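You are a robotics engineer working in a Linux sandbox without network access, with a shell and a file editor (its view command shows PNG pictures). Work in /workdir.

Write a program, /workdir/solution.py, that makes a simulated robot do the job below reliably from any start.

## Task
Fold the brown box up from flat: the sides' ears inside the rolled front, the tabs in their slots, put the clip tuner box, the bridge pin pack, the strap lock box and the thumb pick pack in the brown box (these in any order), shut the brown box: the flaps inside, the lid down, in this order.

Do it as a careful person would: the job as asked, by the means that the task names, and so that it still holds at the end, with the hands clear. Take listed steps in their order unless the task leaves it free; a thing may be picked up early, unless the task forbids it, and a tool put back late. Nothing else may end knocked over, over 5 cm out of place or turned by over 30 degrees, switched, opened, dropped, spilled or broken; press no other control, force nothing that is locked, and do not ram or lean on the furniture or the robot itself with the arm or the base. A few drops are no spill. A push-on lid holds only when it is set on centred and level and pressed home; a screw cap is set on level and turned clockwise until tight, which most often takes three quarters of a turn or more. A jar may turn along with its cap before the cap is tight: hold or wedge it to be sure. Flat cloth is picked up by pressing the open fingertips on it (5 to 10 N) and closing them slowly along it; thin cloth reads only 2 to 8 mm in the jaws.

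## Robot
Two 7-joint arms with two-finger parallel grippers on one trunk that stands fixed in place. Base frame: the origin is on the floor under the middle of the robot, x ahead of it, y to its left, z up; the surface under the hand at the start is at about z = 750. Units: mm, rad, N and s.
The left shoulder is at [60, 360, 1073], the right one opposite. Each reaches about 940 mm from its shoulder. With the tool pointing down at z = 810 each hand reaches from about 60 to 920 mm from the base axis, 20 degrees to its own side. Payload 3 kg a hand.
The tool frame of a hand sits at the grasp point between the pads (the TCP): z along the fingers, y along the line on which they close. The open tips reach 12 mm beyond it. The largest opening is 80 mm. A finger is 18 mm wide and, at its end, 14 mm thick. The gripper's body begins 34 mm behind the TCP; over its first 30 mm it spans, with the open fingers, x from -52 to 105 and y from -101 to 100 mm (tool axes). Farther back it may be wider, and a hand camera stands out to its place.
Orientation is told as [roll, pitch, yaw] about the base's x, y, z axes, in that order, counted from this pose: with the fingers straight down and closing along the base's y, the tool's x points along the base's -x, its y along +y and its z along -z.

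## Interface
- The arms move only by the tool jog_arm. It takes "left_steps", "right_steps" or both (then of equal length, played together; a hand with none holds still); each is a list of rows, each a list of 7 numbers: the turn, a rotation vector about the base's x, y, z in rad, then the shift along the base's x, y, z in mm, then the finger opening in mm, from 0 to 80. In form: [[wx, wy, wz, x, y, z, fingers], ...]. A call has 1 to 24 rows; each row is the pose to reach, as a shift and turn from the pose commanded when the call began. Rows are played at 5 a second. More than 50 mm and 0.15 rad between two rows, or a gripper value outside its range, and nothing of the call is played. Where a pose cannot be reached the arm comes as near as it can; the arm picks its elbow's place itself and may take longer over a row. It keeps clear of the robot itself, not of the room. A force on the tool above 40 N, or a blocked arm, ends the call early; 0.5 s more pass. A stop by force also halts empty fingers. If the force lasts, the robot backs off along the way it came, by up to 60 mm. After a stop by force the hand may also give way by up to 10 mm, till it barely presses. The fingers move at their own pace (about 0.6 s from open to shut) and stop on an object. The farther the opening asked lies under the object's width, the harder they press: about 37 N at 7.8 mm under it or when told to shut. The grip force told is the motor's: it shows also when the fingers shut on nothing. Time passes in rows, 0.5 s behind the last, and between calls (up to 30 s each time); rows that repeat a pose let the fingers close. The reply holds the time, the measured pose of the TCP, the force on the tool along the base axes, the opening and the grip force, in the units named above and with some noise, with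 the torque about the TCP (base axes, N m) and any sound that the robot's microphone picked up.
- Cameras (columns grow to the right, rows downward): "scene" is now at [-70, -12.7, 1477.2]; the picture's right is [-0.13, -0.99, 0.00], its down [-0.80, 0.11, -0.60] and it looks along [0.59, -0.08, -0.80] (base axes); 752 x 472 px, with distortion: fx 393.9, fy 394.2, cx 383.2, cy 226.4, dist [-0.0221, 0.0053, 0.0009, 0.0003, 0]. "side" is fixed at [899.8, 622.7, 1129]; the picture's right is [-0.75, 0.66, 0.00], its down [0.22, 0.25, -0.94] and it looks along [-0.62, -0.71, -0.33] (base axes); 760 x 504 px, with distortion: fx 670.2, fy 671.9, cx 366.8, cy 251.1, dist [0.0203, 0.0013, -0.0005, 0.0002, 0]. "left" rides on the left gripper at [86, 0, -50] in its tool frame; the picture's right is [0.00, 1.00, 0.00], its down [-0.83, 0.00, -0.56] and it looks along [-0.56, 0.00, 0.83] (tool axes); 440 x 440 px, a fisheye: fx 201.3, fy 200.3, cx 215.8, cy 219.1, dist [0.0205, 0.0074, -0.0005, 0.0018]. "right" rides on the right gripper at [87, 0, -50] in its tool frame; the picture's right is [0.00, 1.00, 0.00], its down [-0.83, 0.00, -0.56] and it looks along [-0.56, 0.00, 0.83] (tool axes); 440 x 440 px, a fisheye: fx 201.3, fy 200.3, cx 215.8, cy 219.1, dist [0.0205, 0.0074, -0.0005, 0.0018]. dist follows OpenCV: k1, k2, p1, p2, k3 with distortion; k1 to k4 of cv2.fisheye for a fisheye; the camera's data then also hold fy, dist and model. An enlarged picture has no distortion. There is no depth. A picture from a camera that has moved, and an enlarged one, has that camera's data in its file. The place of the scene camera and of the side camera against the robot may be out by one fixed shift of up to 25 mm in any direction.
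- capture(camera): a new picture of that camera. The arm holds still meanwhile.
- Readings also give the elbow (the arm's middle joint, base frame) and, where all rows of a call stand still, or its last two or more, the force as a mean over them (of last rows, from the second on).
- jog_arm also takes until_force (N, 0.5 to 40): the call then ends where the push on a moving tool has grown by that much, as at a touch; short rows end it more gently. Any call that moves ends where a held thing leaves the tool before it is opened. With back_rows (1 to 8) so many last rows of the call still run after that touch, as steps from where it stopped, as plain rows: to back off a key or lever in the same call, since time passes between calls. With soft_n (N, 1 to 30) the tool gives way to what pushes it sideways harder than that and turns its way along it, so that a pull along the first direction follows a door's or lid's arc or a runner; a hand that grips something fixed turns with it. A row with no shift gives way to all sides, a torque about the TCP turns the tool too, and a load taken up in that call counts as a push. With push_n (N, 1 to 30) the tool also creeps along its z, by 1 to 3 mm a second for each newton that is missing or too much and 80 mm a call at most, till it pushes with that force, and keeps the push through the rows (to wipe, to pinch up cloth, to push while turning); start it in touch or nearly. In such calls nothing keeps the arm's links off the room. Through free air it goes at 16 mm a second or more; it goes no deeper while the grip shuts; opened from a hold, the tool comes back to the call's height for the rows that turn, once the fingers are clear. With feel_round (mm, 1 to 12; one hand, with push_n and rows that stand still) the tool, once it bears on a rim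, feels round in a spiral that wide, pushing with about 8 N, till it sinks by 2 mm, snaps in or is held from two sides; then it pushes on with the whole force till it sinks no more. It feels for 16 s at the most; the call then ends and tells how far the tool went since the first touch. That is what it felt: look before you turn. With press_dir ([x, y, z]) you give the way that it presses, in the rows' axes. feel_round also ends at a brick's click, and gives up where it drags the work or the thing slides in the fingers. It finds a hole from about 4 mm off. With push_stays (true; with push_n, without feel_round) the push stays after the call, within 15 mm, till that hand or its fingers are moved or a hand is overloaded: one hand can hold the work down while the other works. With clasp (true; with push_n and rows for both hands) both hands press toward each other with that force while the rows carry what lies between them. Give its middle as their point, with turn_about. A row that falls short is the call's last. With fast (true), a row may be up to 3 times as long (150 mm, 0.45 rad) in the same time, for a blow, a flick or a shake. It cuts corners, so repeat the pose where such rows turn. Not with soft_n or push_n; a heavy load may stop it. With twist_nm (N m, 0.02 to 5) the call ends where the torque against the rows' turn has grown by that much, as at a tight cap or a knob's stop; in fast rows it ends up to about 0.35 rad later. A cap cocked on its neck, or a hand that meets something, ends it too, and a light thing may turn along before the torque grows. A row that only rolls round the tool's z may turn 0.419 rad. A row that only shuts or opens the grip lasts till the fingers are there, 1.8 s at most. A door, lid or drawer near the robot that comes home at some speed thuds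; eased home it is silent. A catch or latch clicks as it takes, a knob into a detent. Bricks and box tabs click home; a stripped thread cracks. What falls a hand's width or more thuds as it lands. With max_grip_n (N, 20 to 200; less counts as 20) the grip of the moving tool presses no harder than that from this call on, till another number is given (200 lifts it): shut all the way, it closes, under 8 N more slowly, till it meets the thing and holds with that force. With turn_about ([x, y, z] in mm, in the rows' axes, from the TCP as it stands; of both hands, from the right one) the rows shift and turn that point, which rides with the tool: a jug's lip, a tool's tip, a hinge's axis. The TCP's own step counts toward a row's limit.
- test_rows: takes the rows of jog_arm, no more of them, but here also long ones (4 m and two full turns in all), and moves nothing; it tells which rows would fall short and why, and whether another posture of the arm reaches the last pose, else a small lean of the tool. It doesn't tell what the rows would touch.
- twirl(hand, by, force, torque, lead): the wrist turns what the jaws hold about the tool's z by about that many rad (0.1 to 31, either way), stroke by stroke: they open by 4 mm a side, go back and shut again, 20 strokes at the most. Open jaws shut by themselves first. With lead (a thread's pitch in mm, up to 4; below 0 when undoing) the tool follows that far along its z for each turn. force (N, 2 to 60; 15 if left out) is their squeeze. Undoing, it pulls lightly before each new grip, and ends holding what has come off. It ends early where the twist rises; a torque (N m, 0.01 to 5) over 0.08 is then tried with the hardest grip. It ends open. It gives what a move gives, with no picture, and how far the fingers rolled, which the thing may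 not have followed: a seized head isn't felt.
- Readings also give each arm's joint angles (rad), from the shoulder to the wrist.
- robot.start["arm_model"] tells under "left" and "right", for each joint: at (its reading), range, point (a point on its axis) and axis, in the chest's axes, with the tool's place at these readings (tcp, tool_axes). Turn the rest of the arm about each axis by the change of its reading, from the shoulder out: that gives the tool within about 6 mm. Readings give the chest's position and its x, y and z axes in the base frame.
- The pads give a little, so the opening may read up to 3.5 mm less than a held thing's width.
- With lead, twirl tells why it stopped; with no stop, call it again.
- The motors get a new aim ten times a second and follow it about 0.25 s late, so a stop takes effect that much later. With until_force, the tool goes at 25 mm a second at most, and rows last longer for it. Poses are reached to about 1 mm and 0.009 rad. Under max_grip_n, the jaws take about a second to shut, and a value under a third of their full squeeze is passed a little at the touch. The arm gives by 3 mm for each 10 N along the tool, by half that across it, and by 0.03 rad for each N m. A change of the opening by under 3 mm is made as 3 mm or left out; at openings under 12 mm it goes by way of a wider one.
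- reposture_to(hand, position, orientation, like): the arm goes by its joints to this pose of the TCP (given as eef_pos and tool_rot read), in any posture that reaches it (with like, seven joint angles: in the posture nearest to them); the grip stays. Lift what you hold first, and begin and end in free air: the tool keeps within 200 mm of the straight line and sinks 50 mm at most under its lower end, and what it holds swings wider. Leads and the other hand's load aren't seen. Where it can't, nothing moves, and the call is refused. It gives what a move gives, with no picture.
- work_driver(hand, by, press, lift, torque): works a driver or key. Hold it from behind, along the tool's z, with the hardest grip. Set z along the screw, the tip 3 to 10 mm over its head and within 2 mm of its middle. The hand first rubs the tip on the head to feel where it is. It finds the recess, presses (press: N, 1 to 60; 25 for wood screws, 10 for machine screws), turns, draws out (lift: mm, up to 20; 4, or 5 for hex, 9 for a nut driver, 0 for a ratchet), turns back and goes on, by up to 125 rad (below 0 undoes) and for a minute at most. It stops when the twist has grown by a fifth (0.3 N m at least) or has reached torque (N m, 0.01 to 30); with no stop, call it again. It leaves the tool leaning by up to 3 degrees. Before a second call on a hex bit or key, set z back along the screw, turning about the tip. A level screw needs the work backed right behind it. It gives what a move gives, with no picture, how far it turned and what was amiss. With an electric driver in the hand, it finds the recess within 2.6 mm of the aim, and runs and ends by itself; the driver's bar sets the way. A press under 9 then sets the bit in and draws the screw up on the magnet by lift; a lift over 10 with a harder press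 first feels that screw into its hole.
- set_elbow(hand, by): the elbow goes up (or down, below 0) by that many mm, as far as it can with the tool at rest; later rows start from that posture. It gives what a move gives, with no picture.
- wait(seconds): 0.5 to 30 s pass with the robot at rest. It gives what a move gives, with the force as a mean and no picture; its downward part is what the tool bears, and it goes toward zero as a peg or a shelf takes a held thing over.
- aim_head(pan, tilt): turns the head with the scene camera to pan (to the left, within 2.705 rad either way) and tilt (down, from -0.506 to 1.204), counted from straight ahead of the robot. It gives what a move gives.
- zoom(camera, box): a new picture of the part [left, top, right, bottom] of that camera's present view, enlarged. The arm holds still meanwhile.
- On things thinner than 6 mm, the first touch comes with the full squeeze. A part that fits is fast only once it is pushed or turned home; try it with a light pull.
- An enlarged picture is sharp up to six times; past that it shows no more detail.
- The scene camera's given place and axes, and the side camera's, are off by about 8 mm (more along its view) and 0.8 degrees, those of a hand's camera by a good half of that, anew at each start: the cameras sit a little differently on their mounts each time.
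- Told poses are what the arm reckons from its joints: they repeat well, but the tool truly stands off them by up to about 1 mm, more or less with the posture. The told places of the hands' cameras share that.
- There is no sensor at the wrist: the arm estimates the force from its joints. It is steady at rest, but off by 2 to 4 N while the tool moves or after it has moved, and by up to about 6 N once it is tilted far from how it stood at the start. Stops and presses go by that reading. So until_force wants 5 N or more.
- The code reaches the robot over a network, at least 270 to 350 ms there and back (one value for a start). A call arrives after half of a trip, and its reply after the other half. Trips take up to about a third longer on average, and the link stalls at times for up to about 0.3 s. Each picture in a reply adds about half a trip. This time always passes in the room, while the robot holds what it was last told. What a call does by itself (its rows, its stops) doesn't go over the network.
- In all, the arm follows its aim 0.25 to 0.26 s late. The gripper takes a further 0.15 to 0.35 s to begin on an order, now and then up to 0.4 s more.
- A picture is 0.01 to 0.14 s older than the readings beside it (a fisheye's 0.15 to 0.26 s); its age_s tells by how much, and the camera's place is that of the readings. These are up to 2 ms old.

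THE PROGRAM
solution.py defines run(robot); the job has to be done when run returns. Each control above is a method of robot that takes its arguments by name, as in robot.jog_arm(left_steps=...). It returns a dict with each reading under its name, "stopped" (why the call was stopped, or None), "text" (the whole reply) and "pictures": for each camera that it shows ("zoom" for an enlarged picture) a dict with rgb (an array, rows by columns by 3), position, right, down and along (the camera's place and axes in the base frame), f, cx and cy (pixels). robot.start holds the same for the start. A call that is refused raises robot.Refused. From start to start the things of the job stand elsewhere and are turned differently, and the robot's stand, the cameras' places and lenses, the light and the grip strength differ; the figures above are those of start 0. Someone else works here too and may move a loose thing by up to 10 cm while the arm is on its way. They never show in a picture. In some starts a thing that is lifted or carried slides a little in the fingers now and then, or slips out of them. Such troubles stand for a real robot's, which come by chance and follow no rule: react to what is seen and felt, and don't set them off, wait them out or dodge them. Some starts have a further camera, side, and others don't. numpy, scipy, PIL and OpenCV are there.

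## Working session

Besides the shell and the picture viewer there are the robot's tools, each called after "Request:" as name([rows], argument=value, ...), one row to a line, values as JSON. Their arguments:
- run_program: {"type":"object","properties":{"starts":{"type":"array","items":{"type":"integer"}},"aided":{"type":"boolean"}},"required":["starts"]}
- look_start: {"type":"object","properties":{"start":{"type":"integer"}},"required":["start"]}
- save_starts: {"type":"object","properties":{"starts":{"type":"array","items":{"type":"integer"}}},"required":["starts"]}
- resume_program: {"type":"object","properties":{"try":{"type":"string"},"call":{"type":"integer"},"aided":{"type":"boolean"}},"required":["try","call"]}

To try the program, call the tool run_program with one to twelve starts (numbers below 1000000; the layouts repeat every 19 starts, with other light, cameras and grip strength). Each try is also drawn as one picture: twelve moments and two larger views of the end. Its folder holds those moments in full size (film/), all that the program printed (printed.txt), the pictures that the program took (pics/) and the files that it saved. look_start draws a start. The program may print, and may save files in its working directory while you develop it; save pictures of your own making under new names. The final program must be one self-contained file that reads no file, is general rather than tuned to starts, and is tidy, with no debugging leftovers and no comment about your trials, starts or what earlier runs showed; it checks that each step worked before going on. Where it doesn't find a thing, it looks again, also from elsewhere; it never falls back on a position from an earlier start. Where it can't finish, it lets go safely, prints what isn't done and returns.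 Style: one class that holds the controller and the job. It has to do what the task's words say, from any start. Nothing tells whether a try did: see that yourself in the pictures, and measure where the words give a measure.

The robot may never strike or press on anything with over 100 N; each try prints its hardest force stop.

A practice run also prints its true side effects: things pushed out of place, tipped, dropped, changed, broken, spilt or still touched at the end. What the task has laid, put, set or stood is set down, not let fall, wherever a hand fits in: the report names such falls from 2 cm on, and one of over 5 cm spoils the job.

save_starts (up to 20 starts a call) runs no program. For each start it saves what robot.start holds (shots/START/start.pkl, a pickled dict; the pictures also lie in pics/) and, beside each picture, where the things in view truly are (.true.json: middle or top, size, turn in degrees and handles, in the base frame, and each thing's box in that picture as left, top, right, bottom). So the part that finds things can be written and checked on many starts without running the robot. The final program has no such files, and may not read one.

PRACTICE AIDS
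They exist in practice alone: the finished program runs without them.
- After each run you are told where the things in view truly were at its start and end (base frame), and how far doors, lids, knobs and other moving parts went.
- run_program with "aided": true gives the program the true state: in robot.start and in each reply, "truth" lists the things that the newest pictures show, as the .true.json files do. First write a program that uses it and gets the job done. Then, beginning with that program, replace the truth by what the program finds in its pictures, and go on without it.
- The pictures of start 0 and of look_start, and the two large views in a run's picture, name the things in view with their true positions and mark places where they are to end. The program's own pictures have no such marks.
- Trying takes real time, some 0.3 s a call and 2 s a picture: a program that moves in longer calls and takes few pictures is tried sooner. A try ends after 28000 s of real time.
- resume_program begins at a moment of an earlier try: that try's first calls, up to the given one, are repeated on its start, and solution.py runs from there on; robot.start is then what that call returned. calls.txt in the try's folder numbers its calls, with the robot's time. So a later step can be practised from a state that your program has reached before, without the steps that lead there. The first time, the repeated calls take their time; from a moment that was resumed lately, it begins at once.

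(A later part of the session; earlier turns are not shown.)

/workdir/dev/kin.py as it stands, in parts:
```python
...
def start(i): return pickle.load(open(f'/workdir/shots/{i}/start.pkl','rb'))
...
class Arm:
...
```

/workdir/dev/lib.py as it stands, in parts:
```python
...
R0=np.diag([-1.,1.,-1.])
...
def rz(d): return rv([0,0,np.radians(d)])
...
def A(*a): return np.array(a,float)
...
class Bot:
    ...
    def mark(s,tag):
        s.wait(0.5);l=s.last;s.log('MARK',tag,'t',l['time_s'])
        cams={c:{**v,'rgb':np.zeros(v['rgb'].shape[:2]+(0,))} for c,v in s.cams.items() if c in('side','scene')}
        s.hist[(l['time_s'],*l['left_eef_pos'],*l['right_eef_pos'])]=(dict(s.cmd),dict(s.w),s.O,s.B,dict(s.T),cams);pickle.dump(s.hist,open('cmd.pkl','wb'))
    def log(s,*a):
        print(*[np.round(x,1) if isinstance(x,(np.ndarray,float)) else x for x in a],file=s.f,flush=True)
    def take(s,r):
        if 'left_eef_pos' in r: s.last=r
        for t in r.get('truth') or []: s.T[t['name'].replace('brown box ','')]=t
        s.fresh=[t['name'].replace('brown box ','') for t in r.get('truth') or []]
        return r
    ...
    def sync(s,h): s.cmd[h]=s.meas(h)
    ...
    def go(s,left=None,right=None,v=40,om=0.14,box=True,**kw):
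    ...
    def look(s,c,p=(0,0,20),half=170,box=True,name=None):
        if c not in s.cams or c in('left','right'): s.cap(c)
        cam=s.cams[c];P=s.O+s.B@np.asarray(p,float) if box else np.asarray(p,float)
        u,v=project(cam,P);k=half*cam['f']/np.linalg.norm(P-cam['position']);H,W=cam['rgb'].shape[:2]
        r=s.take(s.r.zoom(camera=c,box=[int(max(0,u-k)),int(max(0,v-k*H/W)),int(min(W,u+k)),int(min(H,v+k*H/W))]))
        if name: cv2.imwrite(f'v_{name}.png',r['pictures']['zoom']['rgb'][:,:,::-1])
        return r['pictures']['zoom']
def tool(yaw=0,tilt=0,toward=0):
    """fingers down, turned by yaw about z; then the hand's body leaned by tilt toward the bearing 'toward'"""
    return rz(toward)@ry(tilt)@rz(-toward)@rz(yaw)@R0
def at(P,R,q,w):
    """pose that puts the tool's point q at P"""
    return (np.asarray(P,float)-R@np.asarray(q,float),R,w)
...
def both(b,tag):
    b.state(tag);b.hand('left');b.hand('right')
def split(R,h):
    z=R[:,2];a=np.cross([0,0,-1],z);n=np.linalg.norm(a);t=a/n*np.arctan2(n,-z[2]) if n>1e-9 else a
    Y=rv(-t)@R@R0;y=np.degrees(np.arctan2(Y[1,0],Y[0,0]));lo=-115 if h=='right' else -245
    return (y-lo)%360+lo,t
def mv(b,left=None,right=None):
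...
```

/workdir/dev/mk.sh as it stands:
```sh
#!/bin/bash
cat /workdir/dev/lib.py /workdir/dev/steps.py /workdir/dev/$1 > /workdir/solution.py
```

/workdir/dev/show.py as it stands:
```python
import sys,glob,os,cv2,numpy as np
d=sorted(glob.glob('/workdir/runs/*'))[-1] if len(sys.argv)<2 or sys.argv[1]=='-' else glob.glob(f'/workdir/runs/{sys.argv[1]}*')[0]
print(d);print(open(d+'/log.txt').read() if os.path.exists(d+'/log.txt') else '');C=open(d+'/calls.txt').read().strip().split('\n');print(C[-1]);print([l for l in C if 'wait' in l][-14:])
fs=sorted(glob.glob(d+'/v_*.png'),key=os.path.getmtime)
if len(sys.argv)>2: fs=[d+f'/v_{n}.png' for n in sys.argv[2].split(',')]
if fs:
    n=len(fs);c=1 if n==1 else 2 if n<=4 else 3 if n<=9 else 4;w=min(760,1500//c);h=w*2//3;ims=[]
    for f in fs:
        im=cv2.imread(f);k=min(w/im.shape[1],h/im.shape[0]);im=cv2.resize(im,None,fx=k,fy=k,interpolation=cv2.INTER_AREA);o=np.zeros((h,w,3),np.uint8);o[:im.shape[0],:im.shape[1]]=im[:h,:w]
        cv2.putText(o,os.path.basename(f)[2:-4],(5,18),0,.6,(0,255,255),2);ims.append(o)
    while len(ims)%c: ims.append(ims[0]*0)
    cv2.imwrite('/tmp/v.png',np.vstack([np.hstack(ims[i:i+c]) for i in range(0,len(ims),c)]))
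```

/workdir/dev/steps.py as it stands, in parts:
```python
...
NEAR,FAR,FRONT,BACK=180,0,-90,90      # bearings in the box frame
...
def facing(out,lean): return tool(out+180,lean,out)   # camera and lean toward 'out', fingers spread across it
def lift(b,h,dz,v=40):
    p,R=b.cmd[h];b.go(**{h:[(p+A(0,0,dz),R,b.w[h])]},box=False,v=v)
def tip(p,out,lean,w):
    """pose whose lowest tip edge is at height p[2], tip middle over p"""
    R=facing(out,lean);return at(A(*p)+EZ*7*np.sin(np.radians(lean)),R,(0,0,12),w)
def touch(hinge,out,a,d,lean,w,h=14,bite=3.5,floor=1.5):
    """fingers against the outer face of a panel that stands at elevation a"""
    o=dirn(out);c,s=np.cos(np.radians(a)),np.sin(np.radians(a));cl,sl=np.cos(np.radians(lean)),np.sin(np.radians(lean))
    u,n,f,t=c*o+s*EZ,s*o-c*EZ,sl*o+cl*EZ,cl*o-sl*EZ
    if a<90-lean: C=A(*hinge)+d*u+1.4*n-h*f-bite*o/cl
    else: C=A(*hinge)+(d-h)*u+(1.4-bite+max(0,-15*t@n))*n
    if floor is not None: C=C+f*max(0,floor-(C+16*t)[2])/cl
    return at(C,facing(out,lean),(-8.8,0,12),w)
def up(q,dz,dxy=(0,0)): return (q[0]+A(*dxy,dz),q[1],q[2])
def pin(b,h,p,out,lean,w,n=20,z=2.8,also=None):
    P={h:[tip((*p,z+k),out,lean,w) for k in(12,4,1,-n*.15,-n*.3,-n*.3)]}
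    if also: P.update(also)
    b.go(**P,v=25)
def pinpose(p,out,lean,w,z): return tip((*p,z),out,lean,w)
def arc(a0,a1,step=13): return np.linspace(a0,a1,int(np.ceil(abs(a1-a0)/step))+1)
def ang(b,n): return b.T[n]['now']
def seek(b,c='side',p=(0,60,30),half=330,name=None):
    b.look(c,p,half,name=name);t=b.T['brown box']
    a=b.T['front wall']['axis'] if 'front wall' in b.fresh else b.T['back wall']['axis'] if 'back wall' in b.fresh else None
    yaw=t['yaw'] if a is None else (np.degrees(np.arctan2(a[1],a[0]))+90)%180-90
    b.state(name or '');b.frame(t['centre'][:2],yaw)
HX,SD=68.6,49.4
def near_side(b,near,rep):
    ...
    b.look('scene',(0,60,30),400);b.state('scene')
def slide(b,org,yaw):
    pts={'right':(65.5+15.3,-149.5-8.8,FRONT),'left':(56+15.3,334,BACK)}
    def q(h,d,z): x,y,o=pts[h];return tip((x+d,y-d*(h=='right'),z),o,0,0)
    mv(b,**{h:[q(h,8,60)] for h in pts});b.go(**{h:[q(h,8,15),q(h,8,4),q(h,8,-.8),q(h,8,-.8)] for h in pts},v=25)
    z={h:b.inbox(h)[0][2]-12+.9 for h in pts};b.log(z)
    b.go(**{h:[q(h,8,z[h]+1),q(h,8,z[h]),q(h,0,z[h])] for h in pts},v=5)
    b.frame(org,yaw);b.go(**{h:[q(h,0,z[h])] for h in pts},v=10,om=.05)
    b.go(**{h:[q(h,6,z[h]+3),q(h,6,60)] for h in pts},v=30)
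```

View /tmp/v.png

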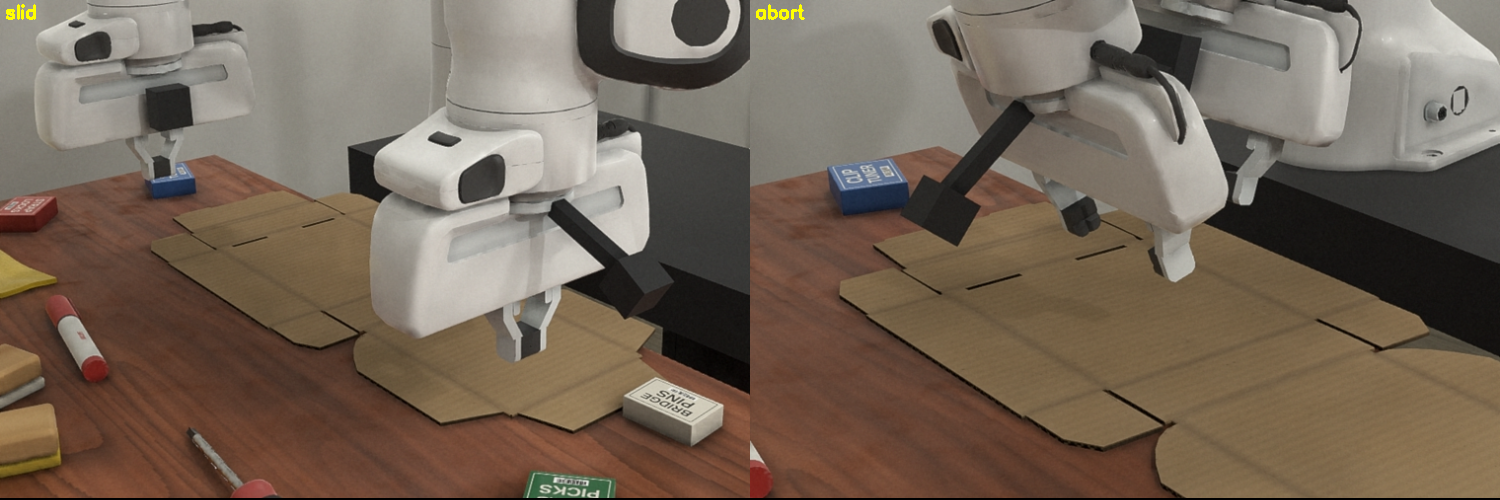

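```bash
cd /workdir/dev; python3 - <<'EOF'
s=open('steps.py').read()
head=s[:s.index('HX,SD=68.6')]
head=head.replace("h=14,bite=3.5,floor=1.5):","h=14,bite=3.5,floor=1.5,flip=False):").replace("    return at(C,facing(out,lean),(-8.8,0,12),w)","    return at(C,tool(out,lean,out),(8.8,0,12),w) if flip else at(C,facing(out,lean),(-8.8,0,12),w)")
slide=s[s.index('def slide'):]
body='''HX,SD,WX,WD=68.6,49.4,64.5,40.5
def cs(a): return np.cos(np.radians(a)),np.sin(np.radians(a))
def near_side(b,rep):
    y=np.clip(-80-b.O[1],-60,60);H=(-HX,y,1.4)
    def N(a,bite=3.5): return touch(H,NEAR,a,SD,25,0,bite=bite,floor=None)
    P=(10,min(y+30,50))
    mv(b,left=[pinpose((110,P[1]+100),FAR,10,80,80),pinpose(P,FAR,16,80,45)],right=[pinpose((-50,y-130),NEAR,0,0,80),up(N(0,-10),60)])
    pin(b,'left',P,FAR,16,80,also={'right':[up(N(0,-10),25),N(0,-10)]})
    b.go(right=[N(0,-3),N(0,1)]+[N(a) for a in(4,*arc(13,88),88)],v=28);rep('n')
    b.go(right=[N(a,0) for a in(75,60,45)]+[N(38,-8)],v=40);lift(b,'left',70)
def inward(b,dx,rep):
    a=ang(b,'left side');H=(-HX,70,1.4)
    def N(bite): return touch(H,NEAR,a,SD,25,80,bite=bite)
    b.go(right=[N(-8)]*3,v=30);b.go(right=[N(0),up(N(0),0,(dx,0)),up(N(0),0,(dx-8,0))],v=12)
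def tilt(b,s,ax,ypin,wpin,leanpin,rep,top=50,y=60,tag='z'):
    """s=+1: hook the near wall, tilt about x=+ax"""
    a=ang(b,'left side' if s>0 else 'right side');out,po=(NEAR,FAR) if s>0 else (FAR,NEAR);P=(s*(ax+13),ypin);L=HX+ax
    def Z(al,bite=2,give=10): c,n=cs(al);return touch((s*(ax-L*c),y,1.4+L*n),out,a+al+give,SD,25+.35*al,0,h=40,bite=bite,flip=s<0)
    mv(b,left=[pinpose(P,po,leanpin,wpin,70)],right=[up(Z(0,-10,0),60)])
    pin(b,'left',P,po,leanpin,wpin,also={'right':[up(Z(0,-10,0),15),Z(0,-6,0)]})
    b.go(right=[Z(0,0,6),Z(0,3,22),Z(3,3,18)]+[Z(k) for k in(*arc(8,top,8),top)],v=30);rep(tag)
    b.go(right=[Z(k,0,3) for k in arc(top-10,15,10)]+[Z(10,-15,0),Z(0,-22,0)],v=45)
    lift(b,'left',20,8);lift(b,'left',50);lift(b,'right',70)
def pairpose(hx,d,y,w,st,a,h,lean,bite):
    return {'right':touch((-hx,y-st,1.4),NEAR,a,d,lean,w,h=h,bite=bite),'left':touch((hx,y+st,1.4),FAR,a,d,lean,w,h=h,bite=bite)}
def rows(L): return {h:[q[h] for q in L] for h in L[0]}
def squeeze1(b,hx,d,y,w,st,rep,tag='s1'):
    def Q(x,z=0,lean=11): return {h:at((g*x,y+g*st,1.2+16*cs(lean)[1]+z),facing(o,lean),(-8.8,0,12),w) for h,g,o in(('right',-1,NEAR),('left',1,FAR))}
    mv(b,**rows([Q(hx+d+10,70)]));b.go(**rows([Q(hx+d+10,12),Q(hx+d+8)]),v=25)
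    b.go(**rows([Q(hx+4)]*3),v=8);rep(tag)
    b.go(**rows([Q(hx+d+5)]),v=14)
def squeeze2(b,hx,d,y,w,st,names,rep,end=166,r=28,hold=3,tag='s2'):
    a0=min(ang(b,n) for n in names)
    def Q(a,bite):
        h=min(d-r,d*cs(min(a,90))[1]-r+np.interp(a,(40,90),(8,0)))
        return pairpose(hx,d,y,w,st,a,h,np.interp(a,(60,90,135),(10,13,20)),bite)
    b.go(**rows([Q(a0,-8),Q(a0,-2)]+[Q(a,4.5) for a in arc(a0+8,end,10)]+[Q(end,4.5)]*hold),v=28);rep(tag)
    b.go(**rows([Q(a,0) for a in arc(end-15,75,15)]+[Q(70,-8)]),v=40)
    q=Q(70,-8);b.go(**{h:[up(q[h],50)] for h in q})
'''
open('steps.py','w').write(head+body+slide)
EOF
cat > e10.py <<'EOF'
def main(b):
    def rep(t): b.look('side',(0,100,50),300,name=t);both(b,t)
    seek(b)
    near_side(b,rep);seek(b)
    inward(b,35,rep);seek(b);b.mark('in')
    tilt(b,1,HX,30,80,14,rep);seek(b);b.mark('z')
    squeeze1(b,HX,SD,10,80,15,rep);seek(b,name='s1free');lift(b,'left',60);lift(b,'right',60);b.mark('s1')
    tilt(b,1,WX,240,60,5,rep,top=50,y=72,tag='zw1');seek(b,p=(0,160,30));b.mark('zw1')
    tilt(b,-1,WX,240,60,5,rep,top=50,y=72,tag='zw2');seek(b,p=(0,160,30),name='free');b.mark('zw2')
EOF
./mk.sh e10.py
```

```text
(no output)
```

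Request:
resume_program(try="039_start0", call=7, aided=true)

```text
start 0: the program ran to its end; ended at 80 s after 43 calls; force stops 1, the hardest at 40 N; side effects: marker was pushed out of place; picture: runs/040_start0/film.png
truly, at the start (base frame, mm): brown box middle [470.0, -182.0, 751.0], turned 3.0 degrees; clip tuner box middle [413.0, -466.0, 759.0], turned -106.0 degrees; brown box inside top [470.0, -181.0, 753.0], turned 3.0 degrees; bridge pin pack middle [383.0, 216.0, 758.0], turned -86.0 degrees; strap lock box middle [568.0, -462.0, 759.0], turned 48.0 degrees; thumb pick pack middle [511.0, 246.0, 758.0], turned -52.0 degrees; brown box inner wall middle [480.0, -355.0, 751.0], turned to 0.0 degrees (shut 90.0, open 0.0); brown box wall top middle [478.0, -327.0, 751.0], turned to -0.0 degrees (shut 90.0, open 0.0); brown box right front ear middle [571.0, -294.0, 751.0], turned to -0.0 degrees (shut 90.0, open 0.0); brown box front wall middle [477.0, -299.0, 751.0], turned to -0.0 degrees (shut 90.0, open 0.0); cross screwdriver middle [645.0, 120.0, 765.0], turned -97.0 degrees; brown box left front ear middle [383.0, -305.0, 751.0], turned to -0.0 degrees (shut 90.0, open 0.0); largest hex key middle [727.0, 130.0, 765.0], turned to -0.0 degrees (shut 0.0, open 180.0); microfibre cloth middle [737.0, -402.0, 753.0], its own corners [[602.0, -290.0, 753.0], [623.0, -528.0, 754.0], [864.0, -509.0, 753.0], [843.0, -271.0, 753.0]], 100% lying open; second hex key middle [733.0, 136.0, 765.0], turned to -0.0 degrees (shut 0.0, open 180.0); third hex key middle [737.0, 141.0, 765.0], turned to -0.0 degrees (shut 0.0, open 180.0)
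truly, at the end (base frame, mm): brown box middle [526.0, -171.0, 752.0], turned 3.0 degrees; clip tuner box middle [413.0, -466.0, 759.0], turned -106.0 degrees; brown box inside top [526.0, -169.0, 753.0], turned 3.0 degrees; bridge pin pack middle [383.0, 216.0, 758.0], turned -86.0 degrees; strap lock box middle [568.0, -462.0, 759.0], turned 48.0 degrees; thumb pick pack middle [511.0, 246.0, 758.0], turned -52.0 degrees; brown box lid middle [513.0, 57.0, 751.0], turned to 0.0 degrees (shut 90.0, open 0.0); brown box right back ear middle [613.0, -49.0, 753.0], turned to 1.1 degrees (shut 90.0, open 0.0); brown box back wall middle [519.0, -54.0, 752.0], turned to -0.0 degrees (shut 90.0, open 0.0); brown box right lid wing middle [597.0, 65.0, 752.0], turned to 0.1 degrees (shut 90.0, open 0.0); brown box right side middle [620.0, -165.0, 752.0], turned to 1.1 degrees (shut 90.0, open 0.0); brown box lid flap middle [507.0, 164.0, 752.0], turned to 0.3 degrees (shut 90.0, open 0.0); marker pen middle [662.0, -160.0, 760.0], turned -88.0 degrees; brown box left lid wing middle [429.0, 55.0, 752.0], turned to 1.3 degrees (shut 90.0, open 0.0); cross screwdriver middle [645.0, 120.0, 765.0], turned -97.0 degrees; brown box left back ear middle [430.0, -60.0, 766.0], turned to -0.3 degrees (shut 90.0, open 0.0)
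truly, parts that move: brown box inner wall turns from 90 (shut) to 0 (open) degrees: 0 at the start, 0 to 0.1 on the way, 0.1 at the end; brown box wall top turns from 90 (shut) to 0 (open) degrees: -0 at the start, -0 to -0 on the way, -0 at the end; brown box right front ear turns from 90 (shut) to 0 (open) degrees: -0 at the start, -0 to 0.2 on the way, 0.2 at the end; brown box front wall turns from 90 (shut) to 0 (open) degrees: -0 at the start, -0 to 0.3 on the way, 0 at the end; brown box left front ear turns from 90 (shut) to 0 (open) degrees: -0 at the start, -0 to -0 on the way, -0 at the end; largest hex key turns from 0 (shut) to 180 (open) degrees: -0 at the start, -0 to -0 on the way, -0 at the end; second hex key turns from 0 (shut) to 180 (open) degrees: -0 at the start, -0 to -0 on the way, -0 at the end; third hex key turns from 0 (shut) to 180 (open) degrees: -0 at the start, -0 to -0 on the way, -0 at the end
```

```bash
cd /workdir/dev; python3 show.py
```

```text
/workdir/runs/040_start0
resumed uns/039_start0/cmd.pkl 11.4
  S  rfrea=0 lifl=0 inwa=0 wato=0 frwa=-0 rliwi=0 li=0 rsi=0 lfrea=0 box[0. 0. 2.] y0.0 t0
  S n lbaea=0 lsi=87 bawa=0 rsi=0 rbaea=0 frwa=0 lliwi=-0 li=-0 lfrea=0 rfrea=0 box[4. 0. 1.] y0.0 t0
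  H  left [16.  49.9 17.1] w 80.0 F [ 5.5 -1.4 13.1] q56 [-0.403, 0.799]
  H  right [-81.4  60.5  44.7] w 0.0 F [-6.5 -0.4 -0.2] q56 [0.351, -0.302]
  S  lbaea=0 lsi=44 bawa=0 rsi=0 rbaea=0 lliwi=-0 lfrea=0 frwa=0 li=-0 rfrea=0 box[3. 0. 1.] y0.0 t0
  S  lbaea=1 lsi=44 bawa=0 rsi=0 rbaea=0 lliwi=0 frwa=-0 lfrea=0 li=0 wato=0 box[35.  2.  2.] y1.0 t0
MARK in t 30.8
  S z rsi=0 rbaea=0 bawa=0 lbaea=-1 lsi=44 rfrea=0 frwa=0 wato=-0 box[16. -1.  1.] y1.0 t0
  H  left [86. 29. 17.] w 80.0 F [ 0.6  0.2 11.7] q56 [-0.421, 0.981]
  H  right [-31.3  59.8 118.6] w 0.0 F [-0.9 -0.3 -0.8] q56 [0.567, -0.412]
  S  rsi=0 lbaea=-1 lsi=34 rbaea=0 bawa=0 rfrea=0 frwa=0 lliwi=0 lfrea=-0 box[16. -0.  1.] y1.0 t0
MARK z t 46.1
  S s1 lsi=63 rsi=0 rbaea=0 lfrea=-0 bawa=0 lbaea=-1 rfrea=0 frwa=0 wato=-0 box[14.  2.  2.] y1.0 t0
  H  left [84.7 24.7 16.5] w 79.7 F [ 5.2 -1.6  5.2] q56 [-0.45, 0.962]
  H  right [-83.5  -5.1  14.6] w 79.7 F [-3.3 -0.3  0.8] q56 [-0.03, -0.234]
  S s1free rsi=-0 rbaea=0 lsi=44 bawa=0 rfrea=0 lfrea=-0 lbaea=-1 frwa=0 box[50.  0.  1.] y1.0 t0
MARK s1 t 60.4
  S zw1 rliwi=0 li=0 lbaea=-0 lifl=0 lsi=36 rbaea=1 bawa=-0 lliwi=1 box[29. -2.  2.] y3.0 t0
  H  left [ 80.9 239.8  15.8] w 60.2 F [ 1.9 -0.8 12.5] q56 [-0.536, 0.648]
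  H  right [-33.1  72.7 115.3] w 0.0 F [-1.5 -0.6 -0.8] q56 [-0.538, -0.422]
  S  rliwi=0 li=0 lbaea=-0 lsi=36 lifl=0 rbaea=1 bawa=-0 lliwi=1 box[28. -2.  2.] y3.0 t0
MARK zw1 t 76.5
  ! stopped in row 4 (right hand): the force on the tool passed its limit at 40 N (the readings are from after the ['left hand out of reach, approached as far as the arm can: row 3 (row 3: the arm would meet the other arm; short by 4.0 mm and 0.087 rad)']
  S ABORT li=0 rbaea=1 bawa=-0 rliwi=0 rsi=1 lifl=0 lliwi=1 lbaea=-0 box[0. 0. 2.] y3.0 t0
  H  left [ 24.  243.3  81.9] w 59.8 F [-0.6 -2.1  0.2] q56 [-0.307, 0.599]
  H  right [47.7 73.5 75. ] w 6.4 F [ 0.3 -0.9  0.5] q56 [0.367, 0.817]

50 79.3 s zoom
['7 11.4 s wait', '19 30.8 s wait', '29 46.1 s wait', '38 60.4 s wait', '48 76.5 s wait']
```

View /tmp/v.png

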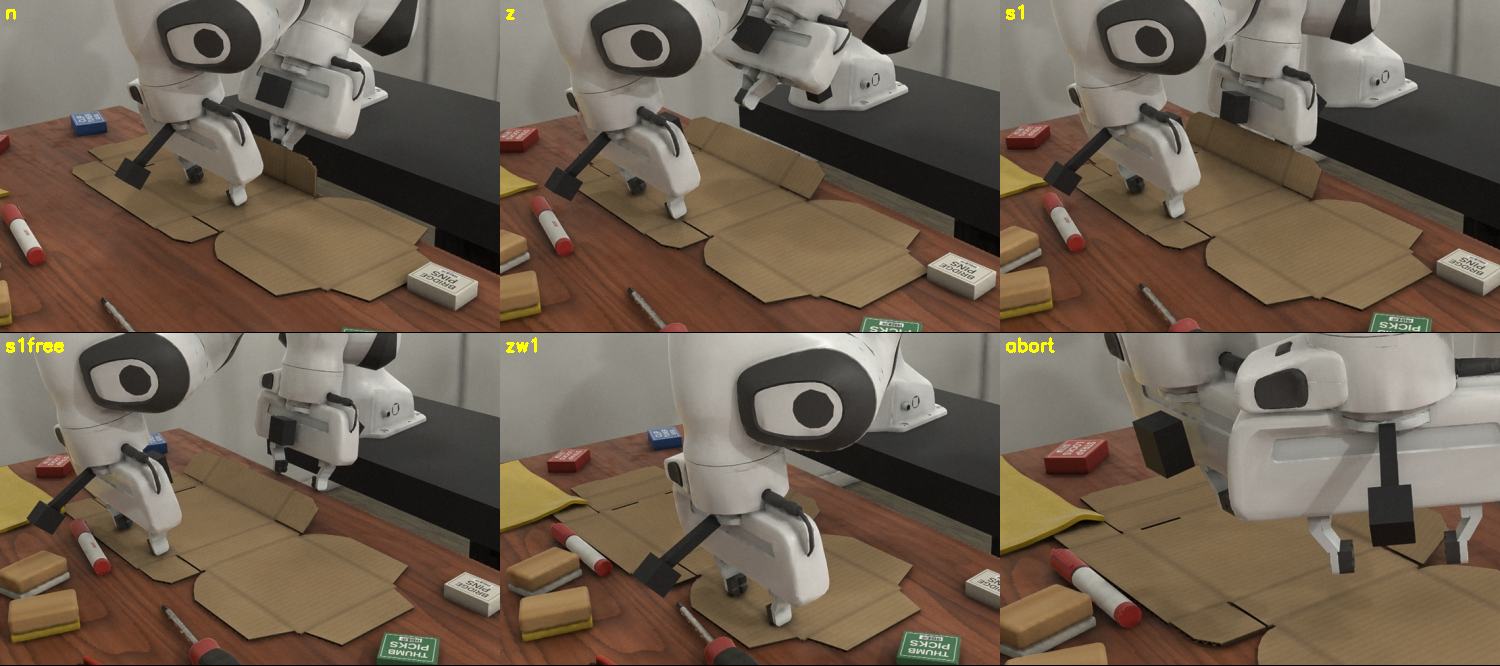

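```bash
cd /workdir/dev; python3 - <<'EOF'
s=open('steps.py').read()
s=s.replace("def near_side(b,rep):",'''SIDE={'left':1,'right':-1}
def upright(b,h,R): return rz(split(b.B@R,h)[0])@R0
def gate(b,h,p,R,w): return (A(p[0]*.7,p[1]+SIDE[h]*150,max(p[2],125)),b.B.T@upright(b,h,R),w)
def homepose(h): return tip((0,400,170),BACK,0,80) if h=='left' else tip((0,-210,170),FRONT,0,80)
def enter(b,**Q): mv(b,**{h:[gate(b,h,*q),q] for h,q in Q.items()})
def home(b,hands=('left','right'),rise=True):
    P={}
    for h in hands:
        p,R=b.cmd[h];p,R=b.B.T@(p-b.O),b.B.T@R;p=A(p[0],p[1],max(p[2],100));P[h]=[(p,R,b.w[h]),gate(b,h,p,R,b.w[h]),homepose(h)]
    mv(b,**P)
def near_side(b,rep):''')
s=s.replace("""mv(b,left=[pinpose((110,P[1]+100),FAR,10,80,80),pinpose(P,FAR,16,80,45)],right=[pinpose((-50,y-130),NEAR,0,0,80),up(N(0,-10),60)])""","enter(b,left=pinpose(P,FAR,16,80,45),right=up(N(0,-10),60))")
s=s.replace("""    mv(b,left=[pinpose(P,po,leanpin,wpin,70)],right=[up(Z(0,-10,0),60)])
    pin(b,'left',P,po,leanpin,wpin,also={'right':[up(Z(0,-10,0),15),Z(0,-6,0)]})""","""    enter(b,left=pinpose(P,po,leanpin,wpin,70),right=up(Z(0,-28,0),60))
    pin(b,'left',P,po,leanpin,wpin,also={'right':[up(Z(0,-26,0),10),Z(0,-10,0)]})""")
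s=s.replace("Z(0,-22,0)]","Z(0,-26,0)]").replace("lift(b,'left',20,8);lift(b,'left',50);lift(b,'right',70)","lift(b,'left',24,6);home(b)")
s=s.replace("mv(b,**rows([Q(hx+d+10,70)]));","enter(b,**Q(hx+d+10,70));")
s=s.replace("def pin(b,h,p,out,lean,w,n=20,","def pin(b,h,p,out,lean,w,n=24,")
s=s.replace("up(N(0),0,(dx-8,0))],v=12)","up(N(0),0,(dx-26,0))],v=12);home(b)")
open('steps.py','w').write(s)
EOF
cat > e10.py <<'EOF'
def main(b):
    def rep(t): b.look('side',(0,100,50),300,name=t);both(b,t)
    seek(b);a=ang(b,'left side');b.go(right=[touch((-HX,70,1.4),NEAR,a,SD,25,80,bite=-26)]);home(b)
    tilt(b,1,HX,30,80,14,rep);seek(b);b.mark('z')
    squeeze1(b,HX,SD,10,80,15,rep);home(b);seek(b,name='s1free');b.mark('s1')
    tilt(b,1,WX,240,60,5,rep,top=50,y=72,tag='zw1');seek(b,p=(0,160,30));b.mark('zw1')
    tilt(b,-1,WX,240,60,5,rep,top=50,y=72,tag='zw2');seek(b,p=(0,160,30),name='free');b.mark('zw2')
EOF
./mk.sh e10.py
```

```text
(no output)
```

Request:
resume_program(try="040_start0", call=19, aided=true)

```text
start 0: the program ran to its end; ended at 62 s after 16 calls; force stops 1, the hardest at 40 N; side effects: order box right side is still touched; order box left side is still touched; picture: runs/041_start0/film.png
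truly, at the start (base frame, mm): brown box middle [470.0, -182.0, 751.0], turned 3.0 degrees; clip tuner box middle [413.0, -466.0, 759.0], turned -106.0 degrees; brown box inside top [470.0, -181.0, 753.0], turned 3.0 degrees; bridge pin pack middle [383.0, 216.0, 758.0], turned -86.0 degrees; strap lock box middle [568.0, -462.0, 759.0], turned 48.0 degrees; thumb pick pack middle [511.0, 246.0, 758.0], turned -52.0 degrees; brown box inner wall middle [480.0, -355.0, 751.0], turned to 0.0 degrees (shut 90.0, open 0.0); brown box wall top middle [478.0, -327.0, 751.0], turned to -0.0 degrees (shut 90.0, open 0.0); brown box right front ear middle [571.0, -294.0, 751.0], turned to -0.0 degrees (shut 90.0, open 0.0); brown box front wall middle [477.0, -299.0, 751.0], turned to -0.0 degrees (shut 90.0, open 0.0); cross screwdriver middle [645.0, 120.0, 765.0], turned -97.0 degrees; brown box left front ear middle [383.0, -305.0, 751.0], turned to -0.0 degrees (shut 90.0, open 0.0); largest hex key middle [727.0, 130.0, 765.0], turned to -0.0 degrees (shut 0.0, open 180.0); microfibre cloth middle [737.0, -402.0, 753.0], its own corners [[602.0, -290.0, 753.0], [623.0, -528.0, 754.0], [864.0, -509.0, 753.0], [843.0, -271.0, 753.0]], 100% lying open; second hex key middle [733.0, 136.0, 765.0], turned to -0.0 degrees (shut 0.0, open 180.0); third hex key middle [737.0, 141.0, 765.0], turned to -0.0 degrees (shut 0.0, open 180.0)
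truly, at the end (base frame, mm): brown box middle [420.0, -170.0, 752.0], turned 2.0 degrees; clip tuner box middle [413.0, -466.0, 759.0], turned -106.0 degrees; brown box inside top [420.0, -168.0, 753.0], turned 2.0 degrees; bridge pin pack middle [383.0, 216.0, 758.0], turned -86.0 degrees; strap lock box middle [568.0, -462.0, 759.0], turned 48.0 degrees; thumb pick pack middle [511.0, 246.0, 758.0], turned -52.0 degrees; brown box left side middle [347.0, -172.0, 776.0], turned to 80.5 degrees (shut 90.0, open 0.0); brown box right side middle [509.0, -167.0, 767.0], turned to 37.3 degrees (shut 90.0, open 0.0); brown box right back ear middle [506.0, -51.0, 767.0], turned to 0.5 degrees (shut 90.0, open 0.0); marker pen middle [635.0, -160.0, 759.0], turned -99.0 degrees; brown box left front ear middle [350.0, -289.0, 776.0], turned to -0.0 degrees (shut 90.0, open 0.0); brown box left back ear middle [344.0, -56.0, 776.0], turned to 0.6 degrees (shut 90.0, open 0.0); brown box front wall middle [423.0, -287.0, 752.0], turned to 0.4 degrees (shut 90.0, open 0.0); brown box right front ear middle [512.0, -285.0, 767.0], turned to 0.2 degrees (shut 90.0, open 0.0); brown box back wall middle [417.0, -53.0, 752.0], turned to 2.2 degrees (shut 90.0, open 0.0); brown box wall top middle [424.0, -315.0, 752.0], turned to 0.0 degrees (shut 90.0, open 0.0)
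truly, parts that move: brown box inner wall turns from 90 (shut) to 0 (open) degrees: 0 at the start, 0 to 0.1 on the way, 0.1 at the end; brown box wall top turns from 90 (shut) to 0 (open) degrees: -0 at the start, -0 to -0 on the way, 0 at the end; brown box right front ear turns from 90 (shut) to 0 (open) degrees: -0 at the start, -0 to 0.2 on the way, 0.2 at the end; brown box front wall turns from 90 (shut) to 0 (open) degrees: -0 at the start, -0 to 1.2 on the way, 0.4 at the end; brown box left front ear turns from 90 (shut) to 0 (open) degrees: -0 at the start, -0 to -0 on the way, -0 at the end; largest hex key turns from 0 (shut) to 180 (open) degrees: -0 at the start, -0 to -0 on the way, -0 at the end; second hex key turns from 0 (shut) to 180 (open) degrees: -0 at the start, -0 to -0 on the way, -0 at the end; third hex key turns from 0 (shut) to 180 (open) degrees: -0 at the start, -0 to -0 on the way, -0 at the end
```

```bash
cd /workdir/dev; python3 show.py
```

```text
/workdir/runs/041_start0
resumed uns/040_start0/cmd.pkl 30.8
  S  lbaea=1 lsi=44 bawa=0 rsi=0 rbaea=0 lliwi=0 frwa=-0 lfrea=0 li=0 wato=0 box[0. 0. 2.] y1.0 t0
  S z rsi=49 lbaea=1 lsi=53 rbaea=0 bawa=19 rfrea=0 frwa=0 lliwi=0 lfrea=-0 box[27. -1. 54.] y1.0 t49
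  H  left [87.  27.6 17.1] w 79.7 F [ 0.8 -0.2 14. ] q56 [-0.49, 1.0]
  H  right [-32.4  59.5 119.5] w 0.0 F [-5.4 -0.6 -0.5] q56 [0.567, -0.419]
  S  inwa=0 lifl=0 wato=0 frwa=1 lfrea=-0 rfrea=0 li=-1 lliwi=0 rliwi=2 lsi=44 box[1. 1. 1.] y0.0 t0
MARK z t 54.5
  ! stopped in row 8 (right hand): the force on the tool passed its limit at 40 N (the readings are from after the 
  S ABORT lsi=80 rsi=37 rbaea=0 lfrea=-0 lbaea=1 frwa=0 rfrea=0 bawa=2 wato=0 box[-13.   0.   2.] y2.0 t0
  H  left [103.7  27.6  24.3] w 80.0 F [ 6.2 -0.5 -1.2] q56 [-0.539, 0.991]
  H  right [-96.   -4.3  14.9] w 79.7 F [-5.3 -0.9  3.8] q56 [1.876, 0.703]

35 62.0 s zoom
['7 11.4 s wait', '19 30.8 s wait', '31 54.5 s wait']
```

View /tmp/v.png

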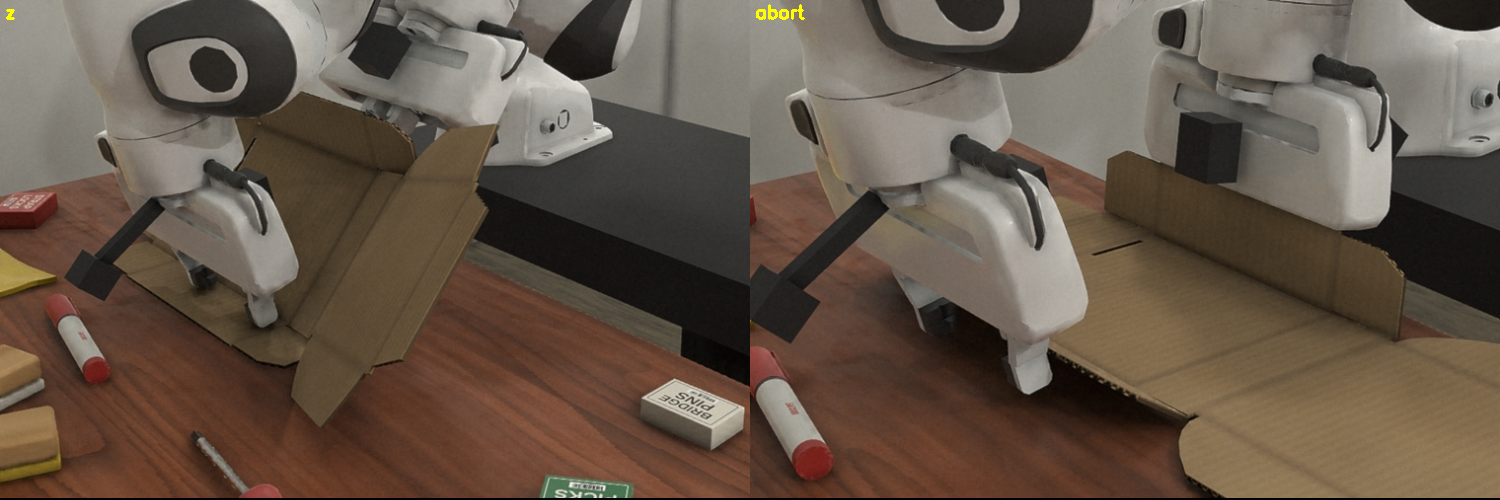

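```bash
cd /workdir/dev; python3 - <<'EOF'
s=open('steps.py').read()
a=s.index('def squeeze1');b=s.index('def squeeze2')
s=s[:a]+'''def squeeze1(b,hx,d,y,w,st,rep,tag='s1',z0=0,z1=0):
    def Q(x,zr=0,zl=0,lean=11): return {h:at((g*x,y+g*st,1.2+16*cs(lean)[1]+z),facing(o,lean),(-8.8,0,12),w) for h,g,o,z in(('right',-1,NEAR,zr),('left',1,FAR,zl))}
    enter(b,**Q(hx+d+10,70,70));b.go(**rows([Q(hx+d+10,12,12),Q(hx+d+8,z0)]),v=25)
    b.go(**rows([Q(hx+d-18,z0),Q(hx+14,z1,z1)]+[Q(hx+4.5,z1,z1)]*3),v=8);rep(tag)
    b.go(**rows([Q(hx+d+5,z1,z1)]),v=14)
'''+s[b:]
s=s.replace("def enter(b,**Q): mv(b,**{h:[gate(b,h,*q),q] for h,q in Q.items()})","""def joints(b,t): b.log('  J',t,b.last['time_s'],*[' '.join(f'{x:.1f}' for x in b.last[h+'_joint angles'])+' |' for h in('left','right')])
def enter(b,**Q): mv(b,**{h:[gate(b,h,*q),q] for h,q in Q.items()});joints(b,'enter')""")
s=s.replace("homepose(h)]\n    mv(b,**P)","homepose(h)]\n    joints(b,'op');mv(b,**P);joints(b,'home')")
open('steps.py','w').write(s)
EOF
cat > e10.py <<'EOF'
def main(b):
    def rep(t): b.look('side',(0,100,50),300,name=t);both(b,t)
    seek(b);joints(b,'start')
    for h,like in(('right',[0,0,0,2.3,0,.8,1.5]),):
        b.take(b.r.reposture_to(hand=h,position=b.last[h+'_eef_pos'],orientation=b.last[h+'_tool_rot'],like=like));b.sync(h);joints(b,'repost')
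    squeeze1(b,HX,SD,10,80,15,rep,z0=6,z1=8);home(b);seek(b,name='s1free');b.mark('s1')
    tilt(b,1,WX,240,60,5,rep,top=50,y=72,tag='zw1');seek(b,p=(0,160,30));b.mark('zw1')
    tilt(b,-1,WX,240,60,5,rep,top=50,y=72,tag='zw2');seek(b,p=(0,160,30),name='free');b.mark('zw2')
EOF
./mk.sh e10.py; python3 -c "
from kin import *
a=Arm(start(0),'right');print(a.rng);print(a.pt,a.ax.round(2),a.at)"
```

```text
Traceback (most recent call last):
  File "<string>", line 3, in <module>
    a=Arm(start(0),'right');print(a.rng);print(a.pt,a.ax.round(2),a.at)
  File "/workdir/dev/kin.py", line 12, in __init__
    m=S['arm_model'][h];s.m=m;J=m['joints'];s.at=np.array([j['at'] for j in J]);s.rng=np.array([j['range'] for j in J]);s.pt=np.array([j['point'] for j in J]);s.ax=np.array([j['axis'] for j in J]);s.ax/=np.linalg.norm(s.ax,axis=1)[:,None]
                                ~^^^^^^^^^^
KeyError: 'joints'
```

Request:
resume_program(try="041_start0", call=31, aided=true)

```text
start 0: the program ran to its end; ended at 63 s after 4 calls; force stops 0; side effects: none; picture: runs/042_start0/film.png
truly, at the start (base frame, mm): brown box middle [470.0, -182.0, 751.0], turned 3.0 degrees; clip tuner box middle [413.0, -466.0, 759.0], turned -106.0 degrees; brown box inside top [470.0, -181.0, 753.0], turned 3.0 degrees; bridge pin pack middle [383.0, 216.0, 758.0], turned -86.0 degrees; strap lock box middle [568.0, -462.0, 759.0], turned 48.0 degrees; thumb pick pack middle [511.0, 246.0, 758.0], turned -52.0 degrees; brown box inner wall middle [480.0, -355.0, 751.0], turned to 0.0 degrees (shut 90.0, open 0.0); brown box wall top middle [478.0, -327.0, 751.0], turned to -0.0 degrees (shut 90.0, open 0.0); brown box right front ear middle [571.0, -294.0, 751.0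], turned to -0.0 degrees (shut 90.0, open 0.0); brown box front wall middle [477.0, -299.0, 751.0], turned to -0.0 degrees (shut 90.0, open 0.0); cross screwdriver middle [645.0, 120.0, 765.0], turned -97.0 degrees; brown box left front ear middle [383.0, -305.0, 751.0], turned to -0.0 degrees (shut 90.0, open 0.0); largest hex key middle [727.0, 130.0, 765.0], turned to -0.0 degrees (shut 0.0, open 180.0); microfibre cloth middle [737.0, -402.0, 753.0], its own corners [[602.0, -290.0, 753.0], [623.0, -528.0, 754.0], [864.0, -509.0, 753.0], [843.0, -271.0, 753.0]], 100% lying open; second hex key middle [733.0, 136.0, 765.0], turned to -0.0 degrees (shut 0.0, open 180.0); third hex key middle [737.0, 141.0, 765.0], turned to -0.0 degrees (shut 0.0, open 180.0)
truly, at the end (base frame, mm): brown box middle [433.0, -170.0, 751.0], turned 0.0 degrees; clip tuner box middle [413.0, -466.0, 759.0], turned -106.0 degrees; brown box inside top [433.0, -169.0, 753.0], turned 0.0 degrees; bridge pin pack middle [383.0, 216.0, 758.0], turned -86.0 degrees; strap lock box middle [568.0, -462.0, 759.0], turned 48.0 degrees; thumb pick pack middle [511.0, 246.0, 758.0], turned -52.0 degrees; brown box right back ear middle [525.0, -53.0, 759.0], turned to 0.5 degrees (shut 90.0, open 0.0); brown box left front ear middle [347.0, -288.0, 769.0], turned to -0.0 degrees (shut 90.0, open 0.0); brown box right lid wing middle [515.0, 62.0, 755.0], turned to 1.5 degrees (shut 90.0, open 0.0); brown box back wall middle [432.0, -54.0, 752.0], turned to 2.1 degrees (shut 90.0, open 0.0); brown box wall top middle [434.0, -315.0, 752.0], turned to 0.0 degrees (shut 90.0, open 0.0); brown box inner wall middle [434.0, -344.0, 753.0], turned to 0.1 degrees (shut 90.0, open 0.0); brown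 box front wall middle [434.0, -287.0, 752.0], turned to 0.9 degrees (shut 90.0, open 0.0); brown box right side middle [526.0, -170.0, 759.0], turned to 16.5 degrees (shut 90.0, open 0.0); marker pen middle [635.0, -160.0, 759.0], turned -99.0 degrees; brown box lid middle [431.0, 58.0, 754.0], turned to -1.4 degrees (shut 90.0, open 0.0)
truly, parts that move: brown box inner wall turns from 90 (shut) to 0 (open) degrees: 0 at the start, 0 to 0.1 on the way, 0.1 at the end; brown box wall top turns from 90 (shut) to 0 (open) degrees: -0 at the start, -0 to -0 on the way, 0 at the end; brown box right front ear turns from 90 (shut) to 0 (open) degrees: -0 at the start, -0 to 0.2 on the way, 0.2 at the end; brown box front wall turns from 90 (shut) to 0 (open) degrees: -0 at the start, -0 to 1.2 on the way, 0.9 at the end; brown box left front ear turns from 90 (shut) to 0 (open) degrees: -0 at the start, -0 to -0 on the way, -0 at the end; largest hex key turns from 0 (shut) to 180 (open) degrees: -0 at the start, -0 to -0 on the way, -0 at the end; second hex key turns from 0 (shut) to 180 (open) degrees: -0 at the start, -0 to -0 on the way, -0 at the end; third hex key turns from 0 (shut) to 180 (open) degrees: -0 at the start, -0 to -0 on the way, -0 at the end
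```

```bash
cd /workdir/dev; python3 show.py
```

```text
/workdir/runs/042_start0
resumed uns/041_start0/cmd.pkl 54.5
  S  inwa=0 lifl=0 wato=0 frwa=1 lfrea=-0 rfrea=0 li=-1 lliwi=0 rliwi=2 lsi=44 box[0. 0. 1.] y0.0 t0
  J start 54.5 -0.3 -0.3 0.7 2.7 0.3 0.7 -1.4 | -0.6 -0.3 0.6 2.8 0.3 0.7 -1.9 |
  J repost 59.9 -0.3 -0.3 0.7 2.7 0.3 0.7 -1.4 | -1.8 1.4 1.8 2.7 -1.3 1.5 -0.8 |
  !  ["right hand out of reach, approached as far as the arm can: row 7 (row 7: the arm would meet the robot's body; short by 55.0 mm and 0.07 rad)"]
  S ABORT rbaea=0 lfrea=-0 rliwi=2 bawa=2 wato=0 inwa=0 frwa=1 rsi=16 li=-1 box[0. 0. 1.] y0.0 t0
  H  left [110.9 125.5 110.7] w 80.0 F [ 2.2 -1.8 -0.2] q56 [-0.548, 0.878]
  H  right [ -96.1 -156.1  125.6] w 79.7 F [-0.6 -0.6  0.3] q56 [-0.93, 0.656]

35 63.0 s zoom
['7 11.4 s wait', '19 30.8 s wait', '31 54.5 s wait']
```

View /tmp/v.png

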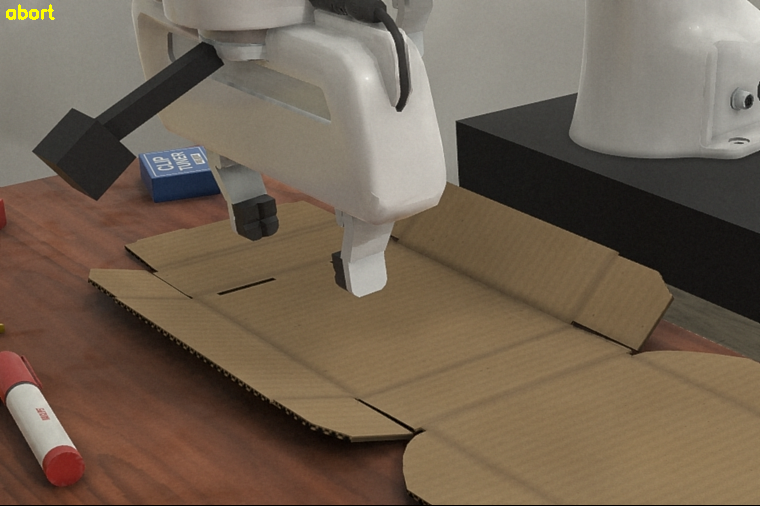

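```bash
cd /workdir/dev; python3 -c "
from kin import *
S=start(0);m=S['arm_model'];print(m.keys() if hasattr(m,'keys') else m);print(m['right'])"; sed -n 1,60p ../runs/041_start0/calls.txt | tail -12
```

```text
dict_keys(['left', 'right'])
{'at': [-0.12095, -0.0733, 0.0199, 2.40471, 0.00192, 0.80983, -0.10263], 'range': [[-2.86234, 2.86234], [-1.72788, 1.72788], [-2.86234, 2.86234], [0.10472, 3.03687], [-2.86234, 2.86234], [-0.57596, 3.12414], [-3.64774, 2.07694]], 'point': [[60.0, -360.0, 0.0], [60.0, -360.0, 0.0], [37.0, -357.2, 315.2], [118.9, -365.5, 321.2], [452.2, -399.6, 116.2], [452.2, -399.6, 116.2], [539.8, -408.6, 9.2]], 'axis': [[0.0, 0.0, 1.0], [0.1207, 0.9927, 0.0], [-0.0727, 0.0088, 0.9973], [0.1009, 0.9949, -0.0015], [0.7206, -0.0741, -0.6894], [0.1022, 0.9948, -0.0001], [0.0003, -0.0001, -1.0]], 'slides': [False, False, False, False, False, False, False], 'tcp': [539.8, -408.6, -90.8], 'tool_axes': [[-1.0, -0.0002, -0.0003], [-0.0002, 1.0, -0.0001], [0.0003, -0.0001, -1.0]]}
24 41.7 s jog_arm
25 44.8 s jog_arm
26 45.1 s zoom
27 47.4 s jog_arm
28 49.0 s jog_arm
29 52.7 s jog_arm
30 53.0 s zoom
31 54.5 s wait
32 57.6 s jog_arm
33 59.2 s jog_arm
34 61.6 s jog_arm
35 62.0 s zoom
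```

```bash
cd /workdir/dev; python3 - <<'EOF'
s=open('kin.py').read()
s=s.replace("J=m['joints'];s.at=np.array([j['at'] for j in J]);s.rng=np.array([j['range'] for j in J]);s.pt=np.array([j['point'] for j in J]);s.ax=np.array([j['axis'] for j in J])","s.at,s.rng,s.pt,s.ax=(np.array(m[k],float) for k in('at','range','point','axis'))")
open('kin.py','w').write(s)
s=open('steps.py').read()
a=s.index('def gate');b=s.index('def near_side')
s=s[:a]+'''def homepose(h): return tip((40,390,180),BACK,0,80) if h=='left' else tip((40,-190,180),FRONT,0,80)
def route(b,h,q):
    """home -> q"""
    p,R,w=q;H=homepose(h);U=b.B.T@upright(b,h,R);z=max(p[2],120)
    if h=='right': k=.6;return [(A(H[0][0]+(p[0]-H[0][0])*k,H[0][1]+(p[1]-H[0][1])*k,z+20),U,w),q]
    return [(A(p[0]+25*np.sign(p[0]),min(p[1]+170,H[0][1]),z+20),U,w),q]
def joints(b,t): b.log('  J',t,b.last['time_s'],*[' '.join(f'{x:.1f}' for x in b.last[h+'_joint angles'])+' |' for h in('left','right')])
def enter(b,**Q):
    P={h:route(b,h,q) for h,q in Q.items()}
    if len(P)>1: mv(b,left=P['left'][:1],right=P['right']);mv(b,left=P['left'][1:])
    else: mv(b,**P)
    joints(b,'enter')
def home(b,hands=('left','right')):
    P={}
    for h in hands:
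        p,R=b.cmd[h];p,R=b.B.T@(p-b.O),b.B.T@R;p=A(p[0],p[1],max(p[2],100));P[h]=route(b,h,(p,R,b.w[h]))[::-1]+[homepose(h)]
    if len(P)>1: mv(b,left=P['left'][:2],right=P['right'][:1]);mv(b,left=P['left'][2:],right=P['right'][1:])
    else: mv(b,**P)
    joints(b,'home')
'''+s[b:]
open('steps.py','w').write(s)
s=open('e10.py').read()
a=s.index("    for h,like");b=s.index("    squeeze1")
open('e10.py','w').write(s[:a]+s[b:])
EOF
./mk.sh e10.py
```

```text
(no output)
```

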